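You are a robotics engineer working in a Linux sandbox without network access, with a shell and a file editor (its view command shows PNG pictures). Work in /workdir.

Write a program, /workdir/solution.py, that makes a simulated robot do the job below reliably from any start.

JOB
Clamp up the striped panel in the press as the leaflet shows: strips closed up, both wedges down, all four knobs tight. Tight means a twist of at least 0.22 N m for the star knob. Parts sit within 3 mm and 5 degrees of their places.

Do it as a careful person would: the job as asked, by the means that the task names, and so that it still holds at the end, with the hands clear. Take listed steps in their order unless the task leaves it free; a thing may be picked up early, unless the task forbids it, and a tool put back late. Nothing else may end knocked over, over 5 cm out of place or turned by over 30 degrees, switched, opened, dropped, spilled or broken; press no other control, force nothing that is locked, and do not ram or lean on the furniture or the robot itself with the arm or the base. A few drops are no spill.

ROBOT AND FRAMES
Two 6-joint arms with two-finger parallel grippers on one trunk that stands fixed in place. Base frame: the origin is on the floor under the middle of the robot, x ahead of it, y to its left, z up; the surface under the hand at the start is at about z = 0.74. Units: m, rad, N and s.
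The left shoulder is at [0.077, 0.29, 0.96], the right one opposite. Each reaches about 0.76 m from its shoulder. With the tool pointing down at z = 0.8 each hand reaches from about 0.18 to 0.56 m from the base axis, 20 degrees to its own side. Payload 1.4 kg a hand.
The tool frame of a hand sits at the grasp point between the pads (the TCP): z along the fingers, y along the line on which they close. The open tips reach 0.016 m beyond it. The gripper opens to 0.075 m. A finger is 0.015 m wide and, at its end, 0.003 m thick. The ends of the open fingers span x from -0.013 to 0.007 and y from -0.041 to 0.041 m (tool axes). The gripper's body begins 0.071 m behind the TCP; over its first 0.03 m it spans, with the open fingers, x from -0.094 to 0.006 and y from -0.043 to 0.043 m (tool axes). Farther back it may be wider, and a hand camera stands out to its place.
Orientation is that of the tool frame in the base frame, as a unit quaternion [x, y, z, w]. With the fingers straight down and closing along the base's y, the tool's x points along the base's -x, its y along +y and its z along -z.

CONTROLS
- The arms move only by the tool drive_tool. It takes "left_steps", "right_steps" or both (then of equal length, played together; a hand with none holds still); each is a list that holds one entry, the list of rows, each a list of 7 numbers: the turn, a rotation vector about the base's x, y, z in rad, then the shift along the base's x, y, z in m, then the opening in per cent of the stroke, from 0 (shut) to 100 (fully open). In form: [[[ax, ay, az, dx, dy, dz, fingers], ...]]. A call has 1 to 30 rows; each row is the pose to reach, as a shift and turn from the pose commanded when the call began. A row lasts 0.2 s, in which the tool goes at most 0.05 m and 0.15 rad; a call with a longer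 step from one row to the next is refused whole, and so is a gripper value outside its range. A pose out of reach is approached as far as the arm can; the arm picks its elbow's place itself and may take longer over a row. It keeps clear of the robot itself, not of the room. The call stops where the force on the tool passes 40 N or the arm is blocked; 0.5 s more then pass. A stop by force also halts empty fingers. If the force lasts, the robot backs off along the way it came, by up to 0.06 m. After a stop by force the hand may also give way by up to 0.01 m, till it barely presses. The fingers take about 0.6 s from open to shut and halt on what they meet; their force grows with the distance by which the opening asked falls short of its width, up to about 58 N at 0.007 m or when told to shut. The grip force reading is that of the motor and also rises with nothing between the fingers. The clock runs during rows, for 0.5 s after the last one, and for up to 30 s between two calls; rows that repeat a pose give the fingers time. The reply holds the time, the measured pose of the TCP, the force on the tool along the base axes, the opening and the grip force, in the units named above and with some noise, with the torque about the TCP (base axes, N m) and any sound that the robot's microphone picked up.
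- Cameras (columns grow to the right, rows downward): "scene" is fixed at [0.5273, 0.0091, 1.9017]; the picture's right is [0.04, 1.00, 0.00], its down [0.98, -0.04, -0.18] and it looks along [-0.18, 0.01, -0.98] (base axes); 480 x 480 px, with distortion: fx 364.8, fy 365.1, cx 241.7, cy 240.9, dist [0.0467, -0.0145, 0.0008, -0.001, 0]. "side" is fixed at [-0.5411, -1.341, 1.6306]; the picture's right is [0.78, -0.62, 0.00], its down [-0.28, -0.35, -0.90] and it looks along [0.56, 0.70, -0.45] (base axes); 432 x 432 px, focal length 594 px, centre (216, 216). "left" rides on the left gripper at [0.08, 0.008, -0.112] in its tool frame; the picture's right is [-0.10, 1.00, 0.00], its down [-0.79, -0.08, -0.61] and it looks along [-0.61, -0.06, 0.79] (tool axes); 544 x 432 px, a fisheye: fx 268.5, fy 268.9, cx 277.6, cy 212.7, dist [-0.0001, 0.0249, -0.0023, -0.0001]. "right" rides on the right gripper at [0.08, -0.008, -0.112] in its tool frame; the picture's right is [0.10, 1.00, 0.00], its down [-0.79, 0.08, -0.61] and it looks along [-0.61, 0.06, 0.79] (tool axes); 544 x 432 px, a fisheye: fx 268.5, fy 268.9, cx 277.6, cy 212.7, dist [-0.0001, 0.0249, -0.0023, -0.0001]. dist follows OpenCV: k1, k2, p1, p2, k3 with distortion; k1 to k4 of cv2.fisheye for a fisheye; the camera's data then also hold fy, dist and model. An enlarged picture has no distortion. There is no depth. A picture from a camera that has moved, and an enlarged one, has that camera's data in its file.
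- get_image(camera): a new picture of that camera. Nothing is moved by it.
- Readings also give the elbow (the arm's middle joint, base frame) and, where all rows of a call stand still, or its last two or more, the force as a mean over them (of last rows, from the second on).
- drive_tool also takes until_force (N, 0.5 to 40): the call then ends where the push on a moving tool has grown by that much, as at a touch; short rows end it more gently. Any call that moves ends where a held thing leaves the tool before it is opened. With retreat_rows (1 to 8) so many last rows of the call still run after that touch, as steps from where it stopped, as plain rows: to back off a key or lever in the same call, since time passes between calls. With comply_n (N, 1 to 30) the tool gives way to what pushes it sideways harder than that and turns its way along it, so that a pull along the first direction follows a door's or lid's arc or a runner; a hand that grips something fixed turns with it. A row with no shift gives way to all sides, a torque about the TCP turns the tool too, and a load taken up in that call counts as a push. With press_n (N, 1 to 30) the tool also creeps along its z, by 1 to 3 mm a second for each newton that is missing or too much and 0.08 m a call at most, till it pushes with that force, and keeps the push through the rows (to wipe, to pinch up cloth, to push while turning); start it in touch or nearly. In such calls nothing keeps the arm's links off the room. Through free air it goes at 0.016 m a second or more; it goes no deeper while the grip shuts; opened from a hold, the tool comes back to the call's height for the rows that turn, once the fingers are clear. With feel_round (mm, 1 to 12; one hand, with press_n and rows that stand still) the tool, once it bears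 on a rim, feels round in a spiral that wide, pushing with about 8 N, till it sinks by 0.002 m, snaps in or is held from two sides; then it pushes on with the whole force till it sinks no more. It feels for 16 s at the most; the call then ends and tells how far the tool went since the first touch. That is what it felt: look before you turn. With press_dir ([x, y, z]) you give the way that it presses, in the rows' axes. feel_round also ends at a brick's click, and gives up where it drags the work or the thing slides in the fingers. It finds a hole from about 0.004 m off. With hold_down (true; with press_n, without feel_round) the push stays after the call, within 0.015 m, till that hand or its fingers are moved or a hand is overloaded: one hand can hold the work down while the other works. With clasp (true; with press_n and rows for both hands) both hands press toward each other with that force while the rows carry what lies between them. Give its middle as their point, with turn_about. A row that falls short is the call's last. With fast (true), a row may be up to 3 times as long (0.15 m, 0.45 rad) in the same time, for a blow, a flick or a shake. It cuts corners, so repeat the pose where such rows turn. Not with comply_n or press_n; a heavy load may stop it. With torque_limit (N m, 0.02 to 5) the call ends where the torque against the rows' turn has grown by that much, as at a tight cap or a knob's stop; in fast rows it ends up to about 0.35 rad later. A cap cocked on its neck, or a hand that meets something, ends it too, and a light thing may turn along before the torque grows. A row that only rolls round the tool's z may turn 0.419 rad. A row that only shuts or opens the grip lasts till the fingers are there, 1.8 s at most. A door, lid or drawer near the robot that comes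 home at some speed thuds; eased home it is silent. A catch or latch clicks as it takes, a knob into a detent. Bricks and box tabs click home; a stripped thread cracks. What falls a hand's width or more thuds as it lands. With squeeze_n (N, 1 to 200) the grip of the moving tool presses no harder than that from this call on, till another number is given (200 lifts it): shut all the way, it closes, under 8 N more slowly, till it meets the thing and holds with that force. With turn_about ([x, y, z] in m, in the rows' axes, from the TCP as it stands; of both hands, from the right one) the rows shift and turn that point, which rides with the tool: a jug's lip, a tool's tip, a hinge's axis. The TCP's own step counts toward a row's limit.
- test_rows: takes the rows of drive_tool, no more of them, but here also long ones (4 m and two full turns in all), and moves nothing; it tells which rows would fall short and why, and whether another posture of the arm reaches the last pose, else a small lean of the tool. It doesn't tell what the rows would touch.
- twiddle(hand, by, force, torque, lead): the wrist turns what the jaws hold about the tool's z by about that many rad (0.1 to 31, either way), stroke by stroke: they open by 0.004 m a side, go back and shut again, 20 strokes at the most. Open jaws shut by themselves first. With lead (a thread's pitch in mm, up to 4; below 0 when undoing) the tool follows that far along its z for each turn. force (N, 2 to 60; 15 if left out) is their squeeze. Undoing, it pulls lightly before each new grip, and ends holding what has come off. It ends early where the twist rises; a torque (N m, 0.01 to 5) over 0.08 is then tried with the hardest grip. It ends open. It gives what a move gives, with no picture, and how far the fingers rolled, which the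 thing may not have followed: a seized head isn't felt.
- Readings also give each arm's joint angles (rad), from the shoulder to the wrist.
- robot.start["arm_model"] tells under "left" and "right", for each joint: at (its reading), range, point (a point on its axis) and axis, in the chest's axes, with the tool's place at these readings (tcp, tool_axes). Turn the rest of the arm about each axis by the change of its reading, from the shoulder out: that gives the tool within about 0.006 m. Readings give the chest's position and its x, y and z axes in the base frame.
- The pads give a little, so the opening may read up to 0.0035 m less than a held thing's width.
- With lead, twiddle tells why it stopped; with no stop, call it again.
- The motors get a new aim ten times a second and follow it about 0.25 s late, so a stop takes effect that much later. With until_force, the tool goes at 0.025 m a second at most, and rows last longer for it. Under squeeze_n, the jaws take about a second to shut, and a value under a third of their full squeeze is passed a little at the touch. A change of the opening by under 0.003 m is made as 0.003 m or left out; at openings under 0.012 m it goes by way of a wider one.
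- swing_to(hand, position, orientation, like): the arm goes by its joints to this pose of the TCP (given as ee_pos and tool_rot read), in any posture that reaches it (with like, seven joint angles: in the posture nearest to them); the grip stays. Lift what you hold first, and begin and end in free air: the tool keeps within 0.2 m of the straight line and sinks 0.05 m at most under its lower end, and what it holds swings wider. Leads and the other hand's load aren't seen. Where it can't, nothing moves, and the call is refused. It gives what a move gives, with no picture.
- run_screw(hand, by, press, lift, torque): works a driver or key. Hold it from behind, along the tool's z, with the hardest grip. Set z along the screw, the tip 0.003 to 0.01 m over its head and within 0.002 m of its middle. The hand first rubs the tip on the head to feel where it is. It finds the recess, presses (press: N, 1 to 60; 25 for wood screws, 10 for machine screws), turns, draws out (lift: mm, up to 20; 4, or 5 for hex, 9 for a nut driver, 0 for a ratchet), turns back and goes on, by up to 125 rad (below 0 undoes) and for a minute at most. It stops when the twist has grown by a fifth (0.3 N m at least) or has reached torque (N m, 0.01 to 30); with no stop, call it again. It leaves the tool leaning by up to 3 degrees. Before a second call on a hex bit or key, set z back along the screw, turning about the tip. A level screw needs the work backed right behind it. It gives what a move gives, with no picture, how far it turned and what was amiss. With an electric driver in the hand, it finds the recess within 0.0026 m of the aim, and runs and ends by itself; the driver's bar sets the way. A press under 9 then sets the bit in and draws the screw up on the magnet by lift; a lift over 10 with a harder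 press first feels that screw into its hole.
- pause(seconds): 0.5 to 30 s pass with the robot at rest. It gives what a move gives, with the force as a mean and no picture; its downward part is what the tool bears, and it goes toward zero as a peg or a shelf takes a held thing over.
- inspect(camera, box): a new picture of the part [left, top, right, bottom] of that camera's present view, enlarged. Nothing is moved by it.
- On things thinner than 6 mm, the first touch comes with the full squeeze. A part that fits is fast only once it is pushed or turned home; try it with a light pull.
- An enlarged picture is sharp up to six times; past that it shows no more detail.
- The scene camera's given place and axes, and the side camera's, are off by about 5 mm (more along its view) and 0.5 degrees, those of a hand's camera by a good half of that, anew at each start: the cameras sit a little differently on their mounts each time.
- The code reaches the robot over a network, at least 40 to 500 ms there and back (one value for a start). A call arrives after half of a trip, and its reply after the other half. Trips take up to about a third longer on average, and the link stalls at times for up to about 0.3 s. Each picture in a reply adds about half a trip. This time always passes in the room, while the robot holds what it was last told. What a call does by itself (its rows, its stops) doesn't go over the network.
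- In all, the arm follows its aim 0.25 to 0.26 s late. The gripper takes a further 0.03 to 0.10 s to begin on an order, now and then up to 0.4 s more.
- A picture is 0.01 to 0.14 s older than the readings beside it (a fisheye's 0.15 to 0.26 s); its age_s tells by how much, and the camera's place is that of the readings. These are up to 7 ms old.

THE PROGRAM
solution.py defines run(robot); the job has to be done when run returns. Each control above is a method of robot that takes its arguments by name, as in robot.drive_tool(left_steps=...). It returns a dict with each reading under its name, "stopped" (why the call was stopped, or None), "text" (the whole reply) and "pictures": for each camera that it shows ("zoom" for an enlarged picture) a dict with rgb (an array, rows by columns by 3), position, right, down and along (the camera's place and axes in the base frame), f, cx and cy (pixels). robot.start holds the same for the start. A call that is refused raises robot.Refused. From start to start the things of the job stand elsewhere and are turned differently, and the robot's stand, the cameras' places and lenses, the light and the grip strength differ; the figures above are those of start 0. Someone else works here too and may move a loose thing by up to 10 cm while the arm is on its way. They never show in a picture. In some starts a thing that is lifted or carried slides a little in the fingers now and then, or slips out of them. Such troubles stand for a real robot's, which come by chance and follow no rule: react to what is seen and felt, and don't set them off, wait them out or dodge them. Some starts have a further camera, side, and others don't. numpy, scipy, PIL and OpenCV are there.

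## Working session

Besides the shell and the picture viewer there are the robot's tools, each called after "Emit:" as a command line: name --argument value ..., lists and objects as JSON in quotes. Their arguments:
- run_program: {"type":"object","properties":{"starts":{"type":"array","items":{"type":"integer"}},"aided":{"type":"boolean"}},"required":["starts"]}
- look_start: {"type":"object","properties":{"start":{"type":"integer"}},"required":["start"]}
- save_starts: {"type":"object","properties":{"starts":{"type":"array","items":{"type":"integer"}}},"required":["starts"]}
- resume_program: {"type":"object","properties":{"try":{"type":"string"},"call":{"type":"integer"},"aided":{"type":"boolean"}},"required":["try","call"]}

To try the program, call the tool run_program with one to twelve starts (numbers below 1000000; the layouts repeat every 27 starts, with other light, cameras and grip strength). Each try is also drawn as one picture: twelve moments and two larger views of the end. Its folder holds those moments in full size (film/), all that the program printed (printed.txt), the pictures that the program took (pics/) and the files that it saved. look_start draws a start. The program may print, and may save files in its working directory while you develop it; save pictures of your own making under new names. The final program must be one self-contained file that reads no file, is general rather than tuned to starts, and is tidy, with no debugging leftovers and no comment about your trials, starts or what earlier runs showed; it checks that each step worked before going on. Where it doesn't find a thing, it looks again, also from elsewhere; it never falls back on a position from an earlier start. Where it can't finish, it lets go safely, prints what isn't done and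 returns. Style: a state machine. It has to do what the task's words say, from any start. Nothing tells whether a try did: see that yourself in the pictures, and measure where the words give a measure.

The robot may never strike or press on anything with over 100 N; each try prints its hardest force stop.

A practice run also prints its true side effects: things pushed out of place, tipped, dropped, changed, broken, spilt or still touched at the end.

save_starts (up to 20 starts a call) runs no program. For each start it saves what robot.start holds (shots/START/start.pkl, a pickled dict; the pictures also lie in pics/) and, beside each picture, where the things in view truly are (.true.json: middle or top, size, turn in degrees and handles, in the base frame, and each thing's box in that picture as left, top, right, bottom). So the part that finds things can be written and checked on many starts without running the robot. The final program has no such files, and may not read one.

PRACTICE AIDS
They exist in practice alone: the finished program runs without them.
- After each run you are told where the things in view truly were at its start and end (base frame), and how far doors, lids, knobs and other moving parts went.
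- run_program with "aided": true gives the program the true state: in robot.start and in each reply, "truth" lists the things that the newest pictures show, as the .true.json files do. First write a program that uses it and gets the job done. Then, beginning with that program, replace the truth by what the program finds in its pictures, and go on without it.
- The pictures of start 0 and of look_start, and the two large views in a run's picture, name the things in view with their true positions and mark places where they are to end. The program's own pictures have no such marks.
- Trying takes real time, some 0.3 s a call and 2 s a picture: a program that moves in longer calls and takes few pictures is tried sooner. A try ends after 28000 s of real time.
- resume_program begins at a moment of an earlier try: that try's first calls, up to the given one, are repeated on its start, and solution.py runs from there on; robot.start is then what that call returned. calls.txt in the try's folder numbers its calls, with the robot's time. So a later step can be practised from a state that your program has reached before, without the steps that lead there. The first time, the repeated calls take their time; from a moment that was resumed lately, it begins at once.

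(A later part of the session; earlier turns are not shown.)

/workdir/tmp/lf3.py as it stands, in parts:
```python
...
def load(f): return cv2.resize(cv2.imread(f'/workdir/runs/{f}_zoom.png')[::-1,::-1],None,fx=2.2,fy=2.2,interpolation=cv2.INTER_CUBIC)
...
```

View /workdir/tmp/mm.png

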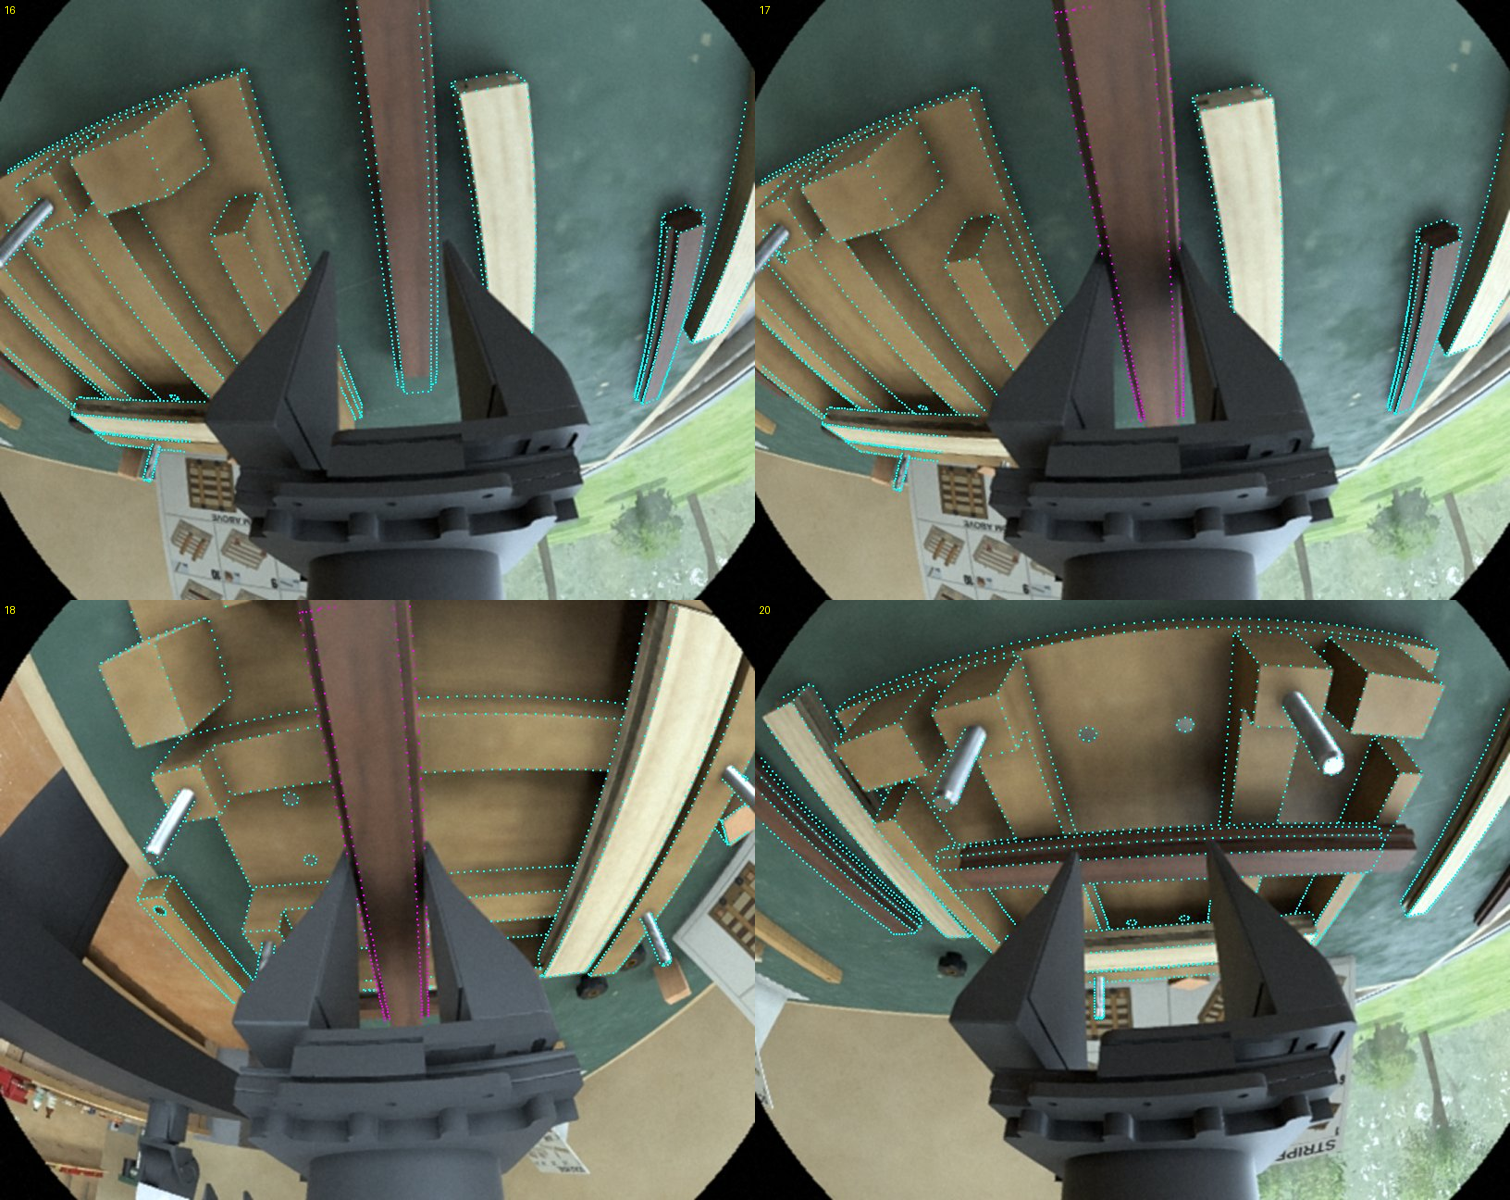

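```bash
cd /workdir; awk '/STATE CLOSE_STRIP 321/{p=1} /STATE SET_WEDGE 381/{p=0} p' runs/068_start448/notes.txt | grep -vE "guess|^look" | cut -c1-200 | awk '/STATE LAY_STRIP/{p=1} /STATE CLOSE/{p=0} !p'; python tmp/w4.py 065 068 | tail -40
```

```text
STATE CLOSE_STRIP 321 567.0
move left 25 dq [ 5.93 -9.92  2.87 -6.04  0.9  -5.04] dp [0.66 0.33 0.65] F [-0.1  0.5  0.5] [-0.06 -0.05 -0.03] w 0.033
move right 24 dq [ 1.87  1.12 -1.52  2.44 -1.71 -1.63] dp [-0.78  0.8  -0.19] F [0.9 0.5 2.4] [-0.01  0.11  0.04] w 0.0502
  pic 59
SITS narrow walnut [0.1, -0.1, -0.2, 3.4, 1.0, -45.6]
move right 4 dq [ 1.87  0.34 -4.55  7.18  0.89  1.56] dp [-0.51  0.6   0.79] F [ 2.3  2.7 -0.2] [0.01 0.1  0.05] w 0.0502
move right 6 dq [ 2.33 -4.61 -7.52  4.16  2.63  6.41] dp [1.62 2.03 4.08] F [-6.6 -3.1  2.2] [ 0.02 -0.08 -0.08] w 0.0502
move right 2 dq [-1.64 11.05  7.02 -3.51  2.25 -0.74] dp [-2.39 -2.8  -6.79] F [ 6.2  2.4 -1.4] [0.   0.06 0.05] w 0.0502
  pic 60
strip 5 short 6.4068 slack [8.46 6.68] [6.48 6.72 6.98 7.3  7.42]
move right 4 dq [ 2.27 -4.23 -7.25  8.95  1.93  6.8 ] dp [0.42 1.49 3.66] F [-4.5 -1.2  1.1] [-0.05 -0.1  -0.15] w 0.0502
move right 2 dq [-2.54 10.97  1.78  5.23  2.73  1.44] dp [-2.41 -3.27 -5.68] F [ 5.8  2.6 -1.3] [-0.02  0.08  0.01] w 0.0502
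  pic 61
strip 5 short 5.145 slack [6.55 5.66] [5.27 5.4  5.64 5.98 6.11]
move right 3 dq [  3.01 -10.32   4.42  -1.98   3.56   9.58] dp [0.19 1.6  3.81] F [-6.5 -1.3  0.4] [-0.03 -0.14 -0.11] w 0.0502
move right 2 dq [-0.83  9.93  3.65 -0.08 -1.89  1.55] dp [-2.46 -1.47 -5.58] F [ 1.   0.  -0.8] [-0.03  0.    0.06] w 0.0502
  pic 62
strip 5 short 4.0967 slack [5.64 5.04] [4.48 4.59 4.82 5.15 5.26]
move right 4 dq [-0.55  7.94 -2.75  5.49  0.22 -0.95] dp [-1.16 -1.07 -3.09] F [-2.   0.3 -1.6] [ 0.03 -0.05 -0.02] w 0.0502
  pic 63
strip 5 short 5.3425 slack [5.67 5.04] [4.88 4.97 5.12 5.33 5.37]
STATE CLOSE_STRIP 366 649.0
move left 26 dq [ -8.12  -6.97  -4.08   0.87  -6.53 -16.86] dp [-1.05  0.53  1.92] F [0.5 2.  1.9] [-0.06 -0.01 -0.01] w 0.0416
move right 25 dq [ 0.58 -3.65  5.8   0.41 -4.47 -1.24] dp [-1.88 -0.06 -0.02] F [-0.2 -0.8  1.4] [0.   0.1  0.02] w 0.0502
  still moving [-0.22 -0.19 -0.72] 1.5784
  pic 69
SITS wide ash [0.3, 0.0, -0.0, -1.4, -0.9, -19.0]
move right 4 dq [-0.67  2.14 -2.08  4.28 -6.96 -1.58] dp [-0.98  0.32 -0.58] F [0.  0.3 1.1] [0.01 0.07 0.01] w 0.0502
move right 4 dq [ -1.31  -3.62  -6.76 -10.21  13.94   1.33] dp [6.11 0.36 3.87] F [-5.8 -1.8  1. ] [ 0.07 -0.04 -0.02] w 0.0502
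move right 2 dq [-1.44  0.67  6.59 -2.61 -0.74 -1.28] dp [-1.31 -1.51 -1.87] F [ 5.2  2.6 -0.4] [-0.06  0.05  0.03] w 0.0502
  pic 70
strip 6 short 0.2052 slack [0.72 0.52] [0.46 0.34 0.37 0.44 0.52 0.6 ]
move right 4 dq [-0.3   2.35 -3.46  2.61 -2.12 -2.8 ] dp [ 0.08  0.18 -0.19] F [-1.7  0.  -1.7] [ 0.   -0.07 -0.04] w 0.0502
  pic 71
strip 6 short 0.6184 slack [0.59 0.7 ] [0.73 0.63 0.67 0.68 0.67 0.66]
065_start424 R slack 3.3 exp 63 z [58, 46, 46, 46, 45] lost 0.9 straighten 0 miss 1 in [[-100.7, -100.5, 40.3]]
065_start424 L slack 3.5 exp 65 z [59, 46, 46, 46, 45] lost 0.9 straighten 0 miss 1 in [[-101.3, 100.2, 40.5]]
065_start426 R slack 2.9 exp 61 z [54, 46, 46, 46] lost 1.1 straighten 0 miss 1 in [[-100.5, -99.3, 40.2]]
065_start426 L slack 2.5 exp 58 z [53, 47, 47, 46] lost 0.8 straighten 0 miss 1 in [[-100.8, 98.8, 40.5]]
065_start427 R slack 3.2 exp 63 z [57, 45, 45, 44] lost 0.9 straighten 0 miss 3 in [[-101.2, -99.8, 37.7]]
065_start427 L slack 3.5 exp 65 z [60, 46, 46, 45] lost 0.8 straighten 0 miss 2 in [[-100.8, 100.2, 40.1]]
065_start431 R slack 3.0 exp 62 z [54, 46, 46, 45] lost 1.2 straighten 0 miss 2 in [[-101.3, -99.2, 39.6]]
065_start431 L slack 3.0 exp 62 z [57, 46, 46, 45] lost 0.7 straighten 0 miss 1 in [[-101.5, 100.8, 37.5]]
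065_start436 R slack 2.5 exp 58 z [51, 46, 46, 46] lost 1.1 straighten 1 miss 2 in [[-101.3, -99.3, 40.8]]
065_start436 L slack 2.6 exp 59 z [54, 46, 46, 45] lost 0.8 straighten 0 miss 2 in [[-100.3, 100.9, 40.1]]
065_start437 R slack 3.3 exp 64 z [57, 47, 47, 46] lost 1.0 straighten 0 miss 4 in [[-101.6, -100.3, 39.1]]
065_start437 L slack 1.8 exp 54 z [43, 43, 43, 43] lost 1.6 straighten 0 miss 2 in [[-100.9, 99.9, 41.2]]
065_start438 R slack 2.3 exp 57 z [47, 45, 45, 43] lost 1.6 straighten 0 miss 1 in [[-100.7, -99.0, 40.4]]
065_start438 L slack 2.4 exp 58 z [51, 47, 47, 46] lost 1.0 straighten 1 miss 5 in [[-100.9, 99.0, 40.2]]
065_start439 R slack 3.3 exp 63 z [47, 46, 46, 45] lost 2.6 straighten 0 miss 4 in [[-101.2, -99.2, 39.1]]
065_start439 L slack 2.2 exp 56 z [50, 47, 47, 46] lost 1.0 straighten 0 miss 2 in [[-101.1, 101.3, 39.7]]
065_start440 R slack 2.8 exp 61 z [53, 45, 45, 44] lost 1.2 straighten 0 miss 2 in [[-100.7, -100.1, 40.1]]
065_start440 L slack 2.8 exp 60 z [55, 46, 46, 45] lost 0.8 straighten 0 miss 2 in [[-100.7, 100.2, 37.9]]
065_start441 R slack 2.6 exp 59 z [44, 43, 43, 43] lost 2.3 straighten 0 miss 2 in [[-101.2, -99.6, 38.3]]
065_start441 L slack 2.5 exp 58 z [51, 46, 46, 45] lost 1.1 straighten 1 miss 1 in [[-101.3, 100.3, 40.2]]
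065_start442 R slack 3.2 exp 63 z [56, 45, 45, 45] lost 1.1 straighten 0 miss 1 in [[-101.6, -99.1, 41.4]]
065_start442 L slack 3.0 exp 62 z [55, 47, 47, 47] lost 1.0 straighten 0 miss 2 in [[-100.9, 101.1, 38.5]]
065_start443 R slack 2.8 exp 60 z [54, 46, 46, 45] lost 1.0 straighten 0 miss 2 in [[-101.2, -98.7, 41.0]]
065_start443 L slack 3.3 exp 63 z [58, 46, 46, 45] lost 0.8 straighten 0 miss 1 in [[-100.9, 100.0, 39.9]]
068_start448 R slack 0.6 exp 46 z [42, 42, 42, 42] lost 0.6 straighten 0 miss 4 in [[-101.2, -99.4, 39.7]]
068_start448 L slack 0.7 exp 47 z [42, 42, 42, 42] lost 0.7 straighten 0 miss 3 in [[-99.8, 100.6, 38.2]]
068_start450 R slack 2.9 exp 61 z [57, 46, 46, 45] lost 0.6 straighten 0 miss 2 in [[-101.3, -99.6, 39.6]]
068_start450 L slack 2.6 exp 59 z [53, 46, 46, 45] lost 0.9 straighten 0 miss 1 in [[-102.6, 101.6, 43.9]]
side 0 straighten 0 n 13 lost 1.23 sunk 2
side 0 straighten 1 n 1 lost 1.13 sunk 0
side 1 straighten 0 n 12 lost 0.92 sunk 2
side 1 straighten 1 n 2 lost 1.08 sunk 0
```

```bash
cd /workdir; ls; ls -t tmp | head -150 | tr '\n' ' '; grep -ril "leaf" tmp/*.py | head -20
```

```text
__pycache__
build.sh
core.py
dev.py
exp_hand.py
final.py
final.sh
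freeze.sh
frozen
lib.py
mkfinal.py
nk.sh
nt.sh
ov.py
pics
plot.py
runs
shots
solution.py
src
start0
tmp
tools_m.py
tr.sh
vis.py
mm.png mm.py mont.png mont.py final_v11.py src_v11 halt.txt src_v10 slides.py src_v9 wr.py wt1.pkl wt0.pkl wt.py wlooks.pkl wd.py o2.png o1.png src_v8 w4.py a.jpg b.jpg lf3.py lf2.py final_v7.py src_v7 v.png sumrun.py main_blind.py src_v6 o2 o1 p8.py p7.py fail_23_0.pkl p6.py p5.py drop.txt main_drop.py p4.py p3.py src_v5 main_exp.py plans.txt s3a.txt s3b.txt lead.py p2.py s4.py src_v4 w3.py exp_top.py f2.py src_v3 r1.py p1.py main_dev.py f2b.txt f2a.txt w2.py w1.py src_v2 src_v1 lf.py a.png g2.py g1.py sub.py v.jpg off.py s8.py f7.py f6.py f5.py leaf.pkl s7.py o.txt s6.py s5.py s3.py s2.py l23.png l2.png s1.py f4.py f3.py f1.py k9.py k8.py k7.py k6.py k5.py k4.py k3.py k2.py keep.npy k1.py c1.py c2.py b6.py b5.py b4.py b3.py b2.py b1.py mounts.pkl a9.py b.png a8.py a7.py a6.py a5.py camsa.pkl camsb.pkl a4.py world8.pkl a3.py f.png a2.py a1.py presspos.pkl t1.py geo2.pkl z.png fit3.py geo.pkl fit2.py views.pkl fit1.py z2.png s0.png all2.png all1.png all0.png tmp/f2.py
tmp/f6.py
tmp/f7.py
tmp/final_v11.py
tmp/final_v7.py
tmp/s2.py
tmp/s7.py
```

```bash
cd /workdir; cat tmp/lf2.py tmp/lf3.py tmp/lf.py | head -80; ls -la tmp/a.jpg tmp/b.jpg tmp/l2.png tmp/l23.png; ls pics | head
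```

```text
import cv2,numpy as np
from scipy.optimize import least_squares
def load(f): return cv2.imread(f)[::-1,::-1].copy()
im=load('/workdir/runs/062_start8/pics/029_zoom.png'); k=544/266
# plate corners: (x,y) mm -> pixel
P=np.float32([[-136,142],[-136,-142],[136,-142],[136,142]])
U=np.float32([[286-266,684-532],[464-266,739-532],[496-266,547-532],[338-266,520-532]])*k
g=cv2.GaussianBlur(np.log(np.float32(im).mean(2)+5),(0,0),0.8)
H=cv2.getPerspectiveTransform(P,U)
def pr(H,p): h=np.c_[p,np.ones(len(p))]@H.T; return h[:,:2]/h[:,2:]
L=[]
def seg(a,b):
    a,b=np.array(a,float),np.array(b,float); n=int(np.linalg.norm(b-a)/2)
    for t in np.linspace(0,1,n): L.append((a+t*(b-a),(b-a)/np.linalg.norm(b-a)))
for s in (-1,1):
    seg((-130,s*142),(100,s*142))
    for y in (42,68): seg((-95,s*y),(95,s*y))
    seg((108.5,s*75),(108.5,s*115)); seg((-136,s*122),(-136,s*140))
seg((-136,-30),(-136,30)); seg((108.5,-35),(108.5,35))
Q,T=(np.array(x) for x in zip(*L)); v=H.ravel()[:8]
HH=lambda v:np.r_[v,1].reshape(3,3)
for reach in (10,6,3,2):
    uv=pr(HH(v),Q); t=pr(HH(v),Q+.1*T)-uv; t/=np.linalg.norm(t,axis=1)[:,None]; n=np.c_[-t[:,1],t[:,0]]
    s=np.arange(-reach-3,reach+3.01,.125); G=np.float32(uv[:,None]+s[:,None]*n[:,None])
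    p=cv2.remap(g,G[...,0],G[...,1],cv2.INTER_CUBIC); r=np.minimum(p[:,:-48],p[:,48:])-p[:,24:-24]
    ok=(r.max(1)>.08)&np.all((uv>5)&(uv<539),1); tgt=uv+n*s[24:-24][r.argmax(1)][:,None]
    res=least_squares(lambda v:((pr(HH(v),Q)-tgt)*n).sum(1)[ok],v,loss='cauchy',f_scale=.5,x_scale=np.abs(v)+1e-4); v=res.x
print('rms',np.median(np.abs(res.fun)),ok.sum(),len(ok))
xs=np.arange(145,-145,-.25); ys=np.arange(150,-150,-.25); G=np.float32(pr(HH(v),np.array([[x,y] for x in xs for y in ys]))).reshape(len(xs),len(ys),2)
R=cv2.remap(im,G[...,0],G[...,1],cv2.INTER_CUBIC); cv2.imwrite('/workdir/tmp/a.jpg',np.uint8(255*(R/255.)**.6)[560:])
r=np.float32(R).mean(2)
def lines(p,c):
    p=cv2.GaussianBlur(p[:,None],(0,0),1.5)[:,0]; d=np.minimum(p[:-16],p[16:])-p[8:-8]
    out=[]
    for i in range(1,len(d)-1):
        if d[i]>4 and d[i]>=d[max(0,i-6):i+7].max():
            j=i+8; lo,hi=p[j-8],p[j+8]; b=p[j-2:j+3].min()
            a=np.interp((lo+b)/2,p[j-8:j+1][::-1],c[j-8:j+1][::-1]); e=np.interp((hi+b)/2,p[j:j+9],c[j:j+9]); out.append((round(float((a+e)/2),2),round(float(abs(a-e)),1)))
    return out
for y0,y1 in ((90,110),(-110,-90),(-12,12),(72,80),(-80,-72)):
    print('y',y0,y1,lines(r[:,(ys>y0)&(ys<y1)].mean(1),xs))
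for x0,x1 in ((-100,-88),(-130,-116),(-78,-55)):
    print('x',x0,x1,lines(r[(xs>x0)&(xs<x1)].mean(0),ys))
import sys; sys.path.insert(0,'/workdir')
from dev import *
import json
from scipy.optimize import least_squares
src=open('/workdir/tmp/lf.py').read()
exec(src[src.index('def dlt'):src.index('def fit')]); exec(src[src.index('D=[(('):src.index('for PRI')])
def B(*a): return Shape([box(*(np.array(a)*1e-3))],step=.002)
things=[('plate',B(-136,136,-142,142,0,12),Pose()),('fence',B(108,134,-136,136,12,47),Pose())]
cuts=[108,71.9,51.85,25.8,-2.25,-28.3,-48.35,-84.45]
things+=[('s%d'%k,B(b,a,-120,120,32,50),Pose()) for k,(a,b) in enumerate(zip(cuts,cuts[1:]))]
for s in (-1,1):
    blk=box(-.134,-.103,s*.082,s*.118,.012,.047); blk[[5,7],0]=-.1085
    things+=[('rail',B(-84.45,108,s*121,s*136,12,41),Pose()),('block',Shape([blk],step=.002),Pose()),('run',B(-110,108,s*42,s*68,12,32),Pose()),('post',B(-134,-110,s*42,s*68,12,47),Pose()),
      ('bar',B(-136,136,s*42,s*68,50,70),Pose()),('w',SHAPES['wedge'],Pose((-.0981,s*.1,.023)))]
things+=[('k',SHAPES['knob'],Pose(s+.07*Z)) for s in STUDS]
def fit(img,m,out,free=False):
    g=cv2.GaussianBlur(np.log(np.float32(img).mean(2)+5),(0,0),1.3)
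    M=np.r_[m,1].reshape(3,4); eye=np.array([-9.77,-4.85,10.79])
    E=[]
    for i,(n,sh,po) in enumerate(things):
        if n=='k': continue
        Q,T=sh.P,sh.T; Q=po(Q); T=T@po.R.T; keep=np.ones(len(Q),bool)
        for _,s2,p2 in things: keep&=~s2.hides(p2.inv(Q),p2.inv(eye))
        E+=[(q,t,i) for q,t in zip(Q[keep],T[keep])]
    Q,T,I=(np.array(x) for x in zip(*E)); W=[i for i,t in enumerate(things) if t[0]=='w']
    v=np.r_[m,np.zeros(6)]
    def pts(v):
        q=Q.copy()
        for k,i in enumerate(W): q[I==i]+=v[11+3*k:14+3*k]*1e-3
        return q
    for reach in (8,5,4,3,3):
        uv=pr(v[:11],pts(v)); t=unit(pr(v[:11],pts(v)+1e-4*T)-uv); n=np.c_[-t[:,1],t[:,0]]
        s=np.arange(-reach-6,reach+6.01,.25); G=np.float32(uv[:,None]+s[:,None]*n[:,None])
        p=cv2.remap(g,G[...,0],G[...,1],cv2.INTER_CUBIC); r=(p[:,:-48]+p[:,48:])/2-p[:,24:-24]; rr=np.minimum(p[:,:-48],p[:,48:])-p[:,24:-24]
        ok=(rr.max(1)>.06)&np.all((uv>14)&(uv<len(g)-14),1); tgt=uv+n*s[24:-24][r.argmax(1)][:,None]
        f=lambda v:np.r_[((pr(v[:11],pts(v))-tgt)*n).sum(1)[ok],v[[11,14]]*30,v[[12,15]]*(.01 if free else 30),v[[13,16]]*.01]
        res=least_squares(f,v,loss='cauchy',f_scale=.7,x_scale=np.r_[np.abs(m)+1,np.ones(6)]); v=res.x
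-rw-r--r-- 1 agent agent 355730 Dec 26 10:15 tmp/a.jpg
-rw-r--r-- 1 agent agent 279892 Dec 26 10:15 tmp/b.jpg
-rw-r--r-- 1 agent agent 401612 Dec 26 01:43 tmp/l2.png
-rw-r--r-- 1 agent agent 375300 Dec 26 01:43 tmp/l23.png
```

```bash
cd /workdir; python - <<'E'
import json,glob,numpy as np
for s in range(27):
    f=glob.glob(f'/workdir/shots/{s}/pics/*scene.true.json')
    t=json.load(open(f[0]))['things']
    out=[]
    for th in t:
        if th['name'] in('press wedge','star knob'):
            c=np.array(th['centre']); d=min(np.hypot(c[0]-.06,c[1]-y) for y in (.3,-.3))
            if d>0.62: out.append((th['name'][-5:],c[:2].tolist(),round(d,3),th['yaw']))
    print(s,out, [ (th['name'],th['centre'][:2]) for th in t if 'press' in th['name'] and 'wedge' not in th['name']])
E
grep -h "FETCH wedge.*lean \(0.9\|1\.\)" -A3 runs/06[058]_start*/notes.txt | grep -E "FETCH|gripped|pick" | cut -c1-160 | head -60
```

```text
0 [] []
1 [] []
2 [] []
3 [('wedge', [0.706, -0.332], np.float64(0.647), 164.0), (' knob', [0.692, -0.403], np.float64(0.64), -127.0)] []
4 [('wedge', [0.694, -0.266], np.float64(0.635), -178.0), (' knob', [0.683, -0.33], np.float64(0.624), 79.0)] []
5 [('wedge', [0.782, -0.308], np.float64(0.722), 73.0)] []
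6 [] []
7 [(' knob', [0.694, -0.332], np.float64(0.635), -52.0)] []
8 [] []
9 [('wedge', [0.723, -0.435], np.float64(0.677), -92.0), (' knob', [0.684, -0.494], np.float64(0.653), 162.0)] []
10 [] []
11 [(' knob', [0.728, -0.321], np.float64(0.668), -49.0), (' knob', [0.804, -0.228], np.float64(0.747), -115.0)] []
12 [(' knob', [0.714, -0.33], np.float64(0.655), 9.0), (' knob', [0.694, -0.217], np.float64(0.639), 4.0)] []
13 [(' knob', [0.713, -0.306], np.float64(0.653), -115.0)] []
14 [('wedge', [0.723, 0.005], np.float64(0.726), 40.0), (' knob', [0.777, -0.218], np.float64(0.722), 130.0)] []
15 [('wedge', [0.648, -0.067], np.float64(0.632), -162.0), (' knob', [0.677, -0.137], np.float64(0.638), 100.0)] []
16 [('wedge', [0.75, -0.149], np.float64(0.706), 171.0), (' knob', [0.705, -0.594], np.float64(0.709), 164.0)] []
17 [(' knob', [0.719, -0.425], np.float64(0.671), 82.0)] []
18 [('wedge', [0.738, -0.155], np.float64(0.693), 47.0)] []
19 [(' knob', [0.757, -0.318], np.float64(0.697), 64.0)] []
20 [('wedge', [0.691, -0.181], np.float64(0.642), -49.0)] []
21 [] []
22 [] []
23 [] []
24 [(' knob', [0.681, -0.272], np.float64(0.622), -89.0)] []
25 [('wedge', [0.754, -0.339], np.float64(0.695), -149.0)] []
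26 [('wedge', [0.695, -0.075], np.float64(0.674), 95.0)] []
FETCH wedge right lean 1.15 rough cost 0.5203 0.9128 [ 0.78 -0.23  0.74] 0.0 (array([0.37, 0.25, 0.74]), 0.0)
FETCH wedge right lean 1.05 rough cost 0.7674 0 [ 0.79 -0.3   0.74] 0.0 (array([ 0.37, -0.3 ,  0.74]), 0.0)
FETCH wedge right lean 0.99  cost 2.0301 1.9474 [ 0.79 -0.3   0.74] 0.0 (array([ 0.52, -0.25,  0.74]), 0.0)
FETCH wedge right lean 0.99  cost 2.123 1.9402 [ 0.79 -0.3   0.74] 0.0 (array([ 0.52, -0.25,  0.74]), 0.0)
FETCH wedge right lean 1.05 rough cost 0.8834 1.3047 [ 0.8  -0.3   0.79] 3.1 (array([ 0.32, -0.25,  0.79]), 3.1)
FETCH wedge right lean 1.11 rough cost 5.858 0 [ 0.76 -0.15  0.74] 0.0 (array([0.47, 0.15, 0.74]), 0.0)
FETCH wedge right lean 1.05  cost 1.1258 0 [ 0.74 -0.15  0.74] 0.0 (array([ 0.52, -0.2 ,  0.74]), 0.0)
FETCH wedge right lean 0.99  cost 0.4035 0 [ 0.52 -0.18  0.75] 1.6 (array([ 0.52, -0.15,  0.74]), 0.0)
FETCH wedge right lean 1.05  cost 0 0.0377 [ 0.52 -0.15  0.74] 0.0 direct
```

```bash
cd /workdir; cat dev.py; cat tmp/main_exp.py; cat src/e_dev.py; cat final.sh
```

```text
import sys,pickle,time,json; sys.path.insert(0,'/workdir')
from core import *
from tools_m import *
np.set_printoptions(precision=2,suppress=True,linewidth=190,legacy="1.25")
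KIND={'wide ash strip':'wide ash','narrow ash strip':'narrow ash','wide walnut strip':'wide walnut','narrow walnut strip':'narrow walnut','oak clamping bar':'bar','press wedge':'wedge','star knob':'knob'}
def true_things(T):
    out=[]
    for t in T:
        k=KIND.get(t['name'])
        if k: out.append((k,Pose.flat(t['centre'][0],t['centre'][1],t['foot_top_z'][0],np.radians(t['yaw'])+(np.pi/2 if k=='bar' else np.pi/6 if k=='knob' else 0))))
    return out
def draw(m,k=0,scale=2,crop=None):
    v=m.views[k]; im=cv2.resize(v.rgb,None,fx=scale,fy=scale,interpolation=cv2.INTER_CUBIC)
    for item,view,P,T,w in m.groups:
        if view is v:
            for u,w_ in (v.pixels(item.local(P))+.5)*scale-.5:
                if 1<=u<im.shape[1]-1 and 0<=w_<im.shape[0]-1: im[max(int(w_+.5)-1,0):int(w_+.5)+1,int(u+.5)-1:int(u+.5)+1]=(0,255,255) if not item.rides else (255,0,255)
    return im
import os,traceback
class Counted:
    def __init__(s,robot,n=0): s._r,s.n,s.start,s.Refused=robot,n,robot.start,robot.Refused; s.last=robot.start
    def __getattr__(s,k):
        f=getattr(s._r,k)
        def g(**kw):
            s.n+=1; r=f(**kw)
            if 'clock' in r: s.last=r
            extra=[l for l in r['text'].split('\n') if any(w in l.lower() for w in ('sound','click','thud','crack','heard','stopp','short'))]
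            if extra or k in('twiddle',): note('CALL',s.n,k,extra if k!='twiddle' else r['text'][:300])
            return r
        return g
def checkpoint(job,name):
    r=job.robot; job.robot=None
    for h in job.hands: h.robot=None
    pickle.dump((job,r.n,DEV.n),open(f'ck_{name}.pkl','wb')); attach(job,r); note('CHECKPOINT',name,'call',r.n,'clock',r.last.get('clock'))
def attach(job,r):
    job.robot=r
    for h in job.hands: h.robot=r
def restore(robot,path):
    job,n,DEV.n=pickle.load(open('/workdir/runs/'+path,'rb')); attach(job,Counted(robot,n))
    for t in job.things: t.shape=SHAPES[t.kind]
    return job
def start_no(): return int(os.getcwd().split('start')[-1].split('_')[0])
def true_world(job):
    for h in job.hands: h.park()
    T=job.robot.get_image(camera='scene')['truth']; s=start_no()%27; pp=pickle.load(open('/workdir/tmp/presspos.pkl','rb'))[s]
    job.press=Thing('press',Pose.flat(.415+.05*round((pp[0]-.415)/.05),-.07+.05*round((pp[1]+.07)/.05),BENCH))
    job.things=[job.press]+[Thing(k,p@Pose.flat(0,0,0,np.pi/2) if k=='wedge' else p) for k,p in true_things(T)]
def tell(job,h,kind='star knob',near=None):
    T=job.robot.get_image(camera=h.name)['truth']; near=h.tool.p if near is None else near
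    t=min([t for t in T if t['name']==kind],key=lambda t:np.linalg.norm(np.subtract(t['centre'],near)),default=None)
    note('   TRUTH',t and {k:v for k,v in t.items() if k not in('name','size','box')})
def attach(job,r):
    job.robot=job.survey.robot=r
    for h in job.hands: h.robot=r
def checkpoint(job,name):
    r=job.robot; attach(job,None); v,job.survey.views=job.survey.views,[]; p,job.survey.plan=getattr(job.survey,'plan',None),None
    pickle.dump((job,r.n,DEV.n),open(f'ck_{name}.pkl','wb')); attach(job,r); job.survey.views,job.survey.plan=v,p
def restore(robot,path):
    job,n,DEV.n=pickle.load(open(glob.glob('/workdir/runs/'+path)[0],'rb')); attach(job,Counted(robot,n))
    for t in job.things: t.shape=SHAPES.get(t.kind,t.shape)
    return job
import glob
def hook(job,state):
    checkpoint(job,job.robot.n)
    if state is State.RECOVER:
        for h in job.hands:
            if not h.parked: job.robot.get_image(camera=h.name)
        job.robot.get_image(camera='scene')
DEV.hook=staticmethod(hook)
def rep(job,tag=''):
    T=job.robot.get_image(camera='scene').get('truth',[]); o=job.press.pose.p; o=np.array([.415+.05*round((o[0]-.415)/.05),-.07+.05*round((o[1]+.07)/.05),.74])
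    note('TRUTH',tag,' '.join('%s%s'%(t['name'].split()[-1][:2],np.round((t['centre']-o)*1e3).astype(int).tolist()) for t in sorted(T,key=lambda t:(t['name'].split()[-1],-t['centre'][0])) if t['centre'][2]>.77 and abs(t['centre']-o)[:2].max()<.15).replace(', ',','))
class Halt(Exception): pass
def hook(job,state):
    checkpoint(job,job.robot.n)
    if state is State.RECOVER:
        for h in job.hands:
            if not h.parked: job.robot.get_image(camera=h.name)
        job.robot.get_image(camera='scene')
    if state.name in getattr(DEV,'report',()): rep(job)
    if state.name in getattr(DEV,'halt',()):
        for h in job.hands: job.retire(h)
        rep(job); raise Halt
DEV.hook=staticmethod(hook)
Thing.settled=False
import sys; sys.path.insert(0,'/workdir/frozen'); import core; sys.path.insert(0,'/workdir')
from dev import *
def inject(drops):
    """drops: kind -> list of heights over the bench at which the thing is let fall"""
    old=Hand._drive
    def _drive(self,aims,**o):
        t=self.held
        if t and drops.get(t.kind) and len(aims)>2 and not t.off_bench:
            z=[(self.tool_at(a)@self.grasp)(t.shape.corners)[:,2].min()-BENCH for a in aims]; k=next((k for k,h in enumerate(z) if h>drops[t.kind][0]),None)
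            if k is not None:
                drops[t.kind].pop(0); old(self,aims[:k+1],**o); self.opening=self.width+.02; old(self,(aims+aims[-1:]*3)[k+1:k+4]); note('TRUTH dropped',t.kind,z[k]); self.set_opening(0)
                raise Trouble('injected')
        old(self,aims,**o)
    Hand._drive=_drive
def hide(k):
    """the k-th part is hidden from the scene camera once it is needed"""
    left=Job.steps_left; state={'on':True}; search=Job.search
    def steps_left(self):
        if state['on'] and len(self.placed)==k and self.closed>=min(k,7) and (k<9 or self.driven): self.things=[t for t in self.things if t.kind!=ORDER[k] or t in self.placed]
        return left(self)
    find=Survey.find_loose
    def find_loose(self,press,placed): return [t for t in find(self,press,placed) if not(state['on'] and len(placed)==k and t.kind==ORDER[k])]
    def srch(self,kind,near):
        t0=time.process_time(); t=search(self,kind,near); state['on']=False; note('TRUTH found',kind,t.pose.p,t.pose.tilt,time.process_time()-t0); return t
    Job.steps_left,Survey.find_loose,Job.search=steps_left,find_loose,srch
PLANS=eval(open('/workdir/tmp/plans.txt').read())
def run(robot):
    s=start_no(); DEV.halt=[]; DEV.report=['DRIVE_WEDGES','SET_BAR','CHECK']
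    if s in PLANS: inject(PLANS[s]) if isinstance(PLANS[s],dict) else hide(PLANS[s])
    Job(Counted(robot)).run()
class DEV:  #D
    n = 0  #D
    hook = staticmethod(lambda job, state: None)  #D
    @staticmethod  #D
    def show(m):  #D
        import dev  #D
        DEV.n += 1; note("  pic", DEV.n)  #D
        cv2.imwrite(f"m{DEV.n:03d}.jpg", dev.grid([dev.draw(m, k, 1.5) for k in range(len(m.views))], len(m.views))[..., ::-1], [1, 85])  #D
#!/bin/bash
cd /workdir; python mkfinal.py && cp final.py solution.py
```

```bash
cd /workdir; sed -n 130,301p src/e_survey.py
```

```text
        foreign = np.maximum(np.clip((red - 0.09) / 0.12, 0, 1), np.clip((bright - 0.35) / 0.15, 0, 1))
        traits = np.stack([bright, red, self.colour[..., 1] - self.colour[..., 2]], -1)
        likeness = np.array([1 / (1 + (((traits - wood) / [0.15, 0.1, 0.06]) ** 2).sum(-1)) ** 3 for wood in WOODS.values()])
        self.tones = dict(zip(WOODS, foreign * likeness / likeness.sum(0)), any=foreign)
        self.tones["wedge"] = foreign - self.tones["walnut"]
        self.tones["knob"] = np.maximum(foreign, np.clip(-bright / 0.3, 0, 1))
        _, labels, stats, _ = cv2.connectedComponentsWithStats(cv2.erode(np.uint8(mat), np.ones((3, 3))))
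        large = np.flatnonzero(stats[1:, cv2.CC_STAT_AREA] > 3000) + 1
        outline = cv2.boxPoints(cv2.minAreaRect(np.argwhere(np.isin(labels, large))[:, ::-1].astype(np.int32)))
        self.outline = self.place(*outline.T[::-1])
        self.mat = cv2.fillConvexPoly(np.zeros(mat.shape, np.uint8), np.int32(np.round(outline)), 1) > 0
        self.known = np.zeros(mat.shape, bool)

    def place(self, row, column):
        return np.stack(np.broadcast_arrays(self.corner[0] + row * CELL, self.corner[1] + column * CELL, self.level), -1)

    def shadow(self, shape, pose, grow=0):
        """The cells that a shape covers, as the camera sees it."""
        mask = np.zeros(self.mat.shape, np.uint8)
        for piece in shape.pieces:
            ray = pose(piece) - self.camera.p
            cells = ((self.camera.p + ray * (self.level - self.camera.p[2]) / ray[:, 2:])[:, :2] - self.corner) / CELL
            cv2.fillConvexPoly(mask, cv2.convexHull(np.int32(np.round(cells[:, ::-1] * 16))), 1, shift=4)
        return cv2.dilate(mask, cv2.getStructuringElement(cv2.MORPH_ELLIPSE, (2 * grow + 1,) * 2)) > 0

    def contrast(self, tone):
        """Positive on that tone, negative off it, and zero off the mat or under what is already known."""
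        area = 0.4 * self.mat + 0.6 * cv2.dilate(np.uint8(self.mat), np.ones((19, 19)))
        return np.float32((2 * self.tones[tone] - 1) * area * ~self.known)

    def fills(self, thing):
        """How well the thing's shadow stands out from the mat, with bare mat all round."""
        inner, outer = (self.shadow(thing.shape, thing.pose, grow) for grow in (0, 3))
        own, foreign = self.contrast(thing.kind.split()[-1]), self.contrast("any")
        filled, around = np.maximum(own, foreign)[inner], (foreign if thing.kind == "wedge" else np.minimum(own, foreign))[outer & ~inner]
        return (filled.sum() / (len(filled) + 1) - around.sum() / (len(around) + 1)) / 2

    def rods(self, tone, length):
        """Poses at which a rod of that length and tone seems to lie."""
        contrast, n = self.contrast(tone), int(length / CELL) - 2 | 1
        best, yaws = np.full(contrast.shape, -1, np.float32), np.zeros(contrast.shape)
        for yaw in np.arange(0, 180, 2):
            turn = cv2.getRotationMatrix2D((305, 187), -float(yaw), 1) + [[0, 0, 55], [0, 0, 173]]
            turned = cv2.warpAffine(contrast, turn, (720, 720))
            body, ends = cv2.blur(turned, (11, n)), cv2.blur(turned, (9, 5))
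            sides = cv2.blur(turned, (3, n))
            score = (body - 0.15 * (np.roll(ends, n // 2 + 8, 0) + np.roll(ends, -n // 2 - 7, 0))
                     - 0.1 * (np.roll(sides, 13, 1) + np.roll(sides, -13, 1)))
            score = cv2.warpAffine(cv2.blur(score, (5, 5)), turn, contrast.shape[::-1], flags=cv2.WARP_INVERSE_MAP | cv2.INTER_LINEAR)
            yaws[score > best] = np.radians(yaw)
            best = np.maximum(best, score)
        return [Pose.flat(*self.place(*at)[:2], BENCH, yaws[at]) for at in self.peaks(best, 0.4, 10)]

    def lumps(self, tone, radius):
        """Places at which a round lump of that size and tone seems to lie."""
        r = np.hypot(*np.mgrid[-20:21, -20:21]) * CELL
        inside, around = r < radius, (r > radius + 0.011) & (r < radius + 0.02)
        score = cv2.filter2D(self.contrast(tone), -1, inside / inside.sum() - 0.7 * around / around.sum())
        return [np.r_[self.place(*at)[:2], BENCH] for at in self.peaks(score, 0.6, 5)]

    def rings(self):
        """Places of a bright ring with a dark eye, as on a knob."""
        r = np.hypot(*np.mgrid[-13:14, -13:14])
        eye, bright, dark = (cv2.filter2D(self.fine, -1, zone / zone.sum()) for zone in (r < 3.3, (r > 4.4) & (r < 6), (r > 8) & (r < 13)))
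        score = np.minimum(bright - eye, bright - dark) * np.kron(self.contrast("any") != 0, np.ones((2, 2)))
        places = [self.place(row / 2 - 0.25, column / 2 - 0.25) for row, column in self.peaks(score, 0.2, 8)]
        return [Pose.flat(*(place + 0.0035 * (self.camera.p - place))[:2], BENCH) for place in places]

    def strangers(self):
        """The outlines of whatever lies on the mat and is not yet known."""
        free = cv2.erode(np.uint8(self.mat & ~self.known), np.ones((7, 7)), borderValue=1)
        blobs = cv2.morphologyEx(np.uint8(self.tones["any"] > 0.5) * free, cv2.MORPH_OPEN, np.ones((5, 5)))
        return [self.place(*cv2.convexHull(contour)[:, 0].T[::-1])
                for contour in cv2.findContours(blobs, cv2.RETR_EXTERNAL, cv2.CHAIN_APPROX_SIMPLE)[0] if cv2.contourArea(contour) > 40]

    @staticmethod
    def peaks(score, least, most):
        cells = np.argwhere((score > least) & (score >= cv2.dilate(score, np.ones((11, 11)))))
        return sorted(map(tuple, cells), key=lambda at: -score[at])[:most]


class Survey:
    """Finds the things on the bench with the scene camera."""

    def __init__(self, robot):
        self.robot, self.camera, self.views, self.mat, self.doubted = robot, None, [], None, []

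    def photograph(self, press=None):
        """Take the whole picture and enlargements of the bench round the press, which is found first if need be."""
        whole = View(self.robot.get_image(camera="scene")["pictures"]["scene"])
        self.views, camera = [whole], self.camera or whole.given
        guesses = [Pose.flat(0.5, 0, BENCH, yaw) for yaw in np.radians(np.arange(-15, 16, 3))]
        pose = press.pose if press else sweep(whole, camera, SHAPES["press"], guesses, grid(0.2, 0.25, 0.005))
        for x in (-0.26, 0.05):
            for y in (-0.64, -0.345, -0.05, 0.245):
                uv = whole.pixels(camera.inv(box(x, x + 0.31, y, y + 0.295, 0, 0.02) + pose.p))
                low, high = np.clip(uv.min(0) - 2, 0, whole.size), np.clip(uv.max(0) + 2, 0, whole.size)
                if (high - low).min() > 20:
                    self.views.append(View(self.robot.inspect(camera="scene", box=[int(a) for a in (*low, *high)])["pictures"]["zoom"]))
        return pose

    def find_press(self):
        press = Item(SHAPES["press"], self.photograph(), lying(0.004, 0.02))
        match = Match(self.views, self.views[0].given, 0.012 * np.eye(6)[:, 2:3], [press]).search()
        if press.agree < 0.6:
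            raise Trouble("the press is not in view")
        self.camera = match.camera
        return Thing("press", press.pose)

    def fit(self, kind, pose, spread, others):
        """The thing of that kind that fits best near the pose, and the share of its edges that is seen there."""
        item = Item(SHAPES[kind], pose, spread)
        near = [Item(other.shape, other.pose, measured=False) for other in others if other.gap(item.shape, pose, 0.1) < 0.1]
        Match(self.views, self.camera, FIXED, [item] + near).search(2, 240)
        return Thing(kind, item.pose), item.quality * min(item.seen / 30, 1)

    def find_leaflet(self, press):
        guesses = [Pose.flat(*press.pose((0.24, 0, 0)), yaw) for yaw in np.radians(np.arange(-30, 31, 2))]
        pose = sweep(self.views[0], self.camera, SHAPES["leaflet"], guesses, grid(0.12, 0.28, 0.005))
        item = Item(SHAPES["leaflet"], pose, lying(0.004, 0.02))
        Match(self.views[:1], self.camera, FIXED, [item]).search()
        return [Thing("leaflet", item.pose)] if item.agree > 0.5 else []

    def find_loose(self, press, placed):
        """The leaflet, the parts not yet in the press, and whatever else is on the mat; places that gave trouble count for less."""
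        found = self.find_leaflet(press)
        plan = Plan(self.views, self.camera, press.pose.p[:2] - [0.27, 0.66], 0.018)
        for thing in [press] + placed + found:
            plan.known |= plan.shadow(thing.shape, thing.pose, 2)
        taken = np.zeros(plan.known.shape, bool)

        def wanted(kind):
            return sum(other.kind == kind for other in found + placed) < COUNT[kind]

        def long(shifts, turns):
            woods = {kind.split()[-1] for kind in COUNT if kind not in TOPPLED and wanted(kind)}
            rods = [(wood, pose) for wood in sorted(woods) for pose in plan.rods(wood, 0.272 if wood == "bar" else 0.24)]
            return [(kind, pose @ Pose.flat(shift, 0, 0, turn) @ rest, lying(0.004, 0.015)) for wood, pose in rods
                    for kind in COUNT if kind.endswith(wood) and wanted(kind) for shift, turn, rest in product(shifts, turns, RESTS[kind])]

        def standing(kind):
            if kind == "knob":
                return [(kind, pose, lying(0.0015, 0.3)) for pose in plan.rings()]
            return [(kind, pose, lying(0.003, 0.2)) for place in plan.lumps(kind, 0.014)
                    for pose in all_round(place + 0.015 * (self.camera.p - place) * [1, 1, 0], [Pose()])]

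        def toppled(kind):
            places = plan.lumps(kind, 0.014) + [pose.p for pose in plan.rings() if kind == "knob"]
            return [(kind, pose, lying(0.004, 0.2)) for place in places for pose in all_round(place, RESTS[kind][1:])]

        def choose(guesses, least):
            rated = []
            for kind, pose, spread in guesses:
                thing, agree = self.fit(kind, pose, spread, [press] + found)
                doubts = sum(np.linalg.norm(place - thing.place) < 0.05 for place in self.doubted)
                rated.append((agree + plan.fills(thing) - 0.1 * thing.toppled - 0.15 * doubts, thing))
                note("  guess", kind, thing.pose.p[:2] * 1e3, round(np.degrees(thing.pose.yaw)), round(agree, 2), round(plan.fills(thing), 2))  #D
            for quality, thing in sorted(rated, key=lambda e: -e[0]):
                if quality > least and wanted(thing.kind) and taken[plan.shadow(thing.shape, thing.pose)].mean() < 0.4:
                    found.append(thing)
                    thing.quality = quality  #D
                    taken[plan.shadow(thing.shape, thing.pose)] = True
                    plan.known |= plan.shadow(thing.shape, thing.pose, 1)

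        choose(long([0], [0]), 1.5)
        choose(long([-0.012, 0, 0.012], [-0.07, -0.035, 0, 0.035, 0.07]), 1.0)
        for kind in ("knob", "wedge"):
            choose(standing(kind), 1.5)
        choose([guess for kind in TOPPLED if wanted(kind) for guess in standing(kind) + toppled(kind)], 1.0)
        self.plan = plan  #D
        self.mat = faces(np.r_[plan.outline - Z, plan.outline + Z])
        return found + [Thing("stranger", Pose(), prism(outline, 0.12)) for outline in plan.strangers()]
```

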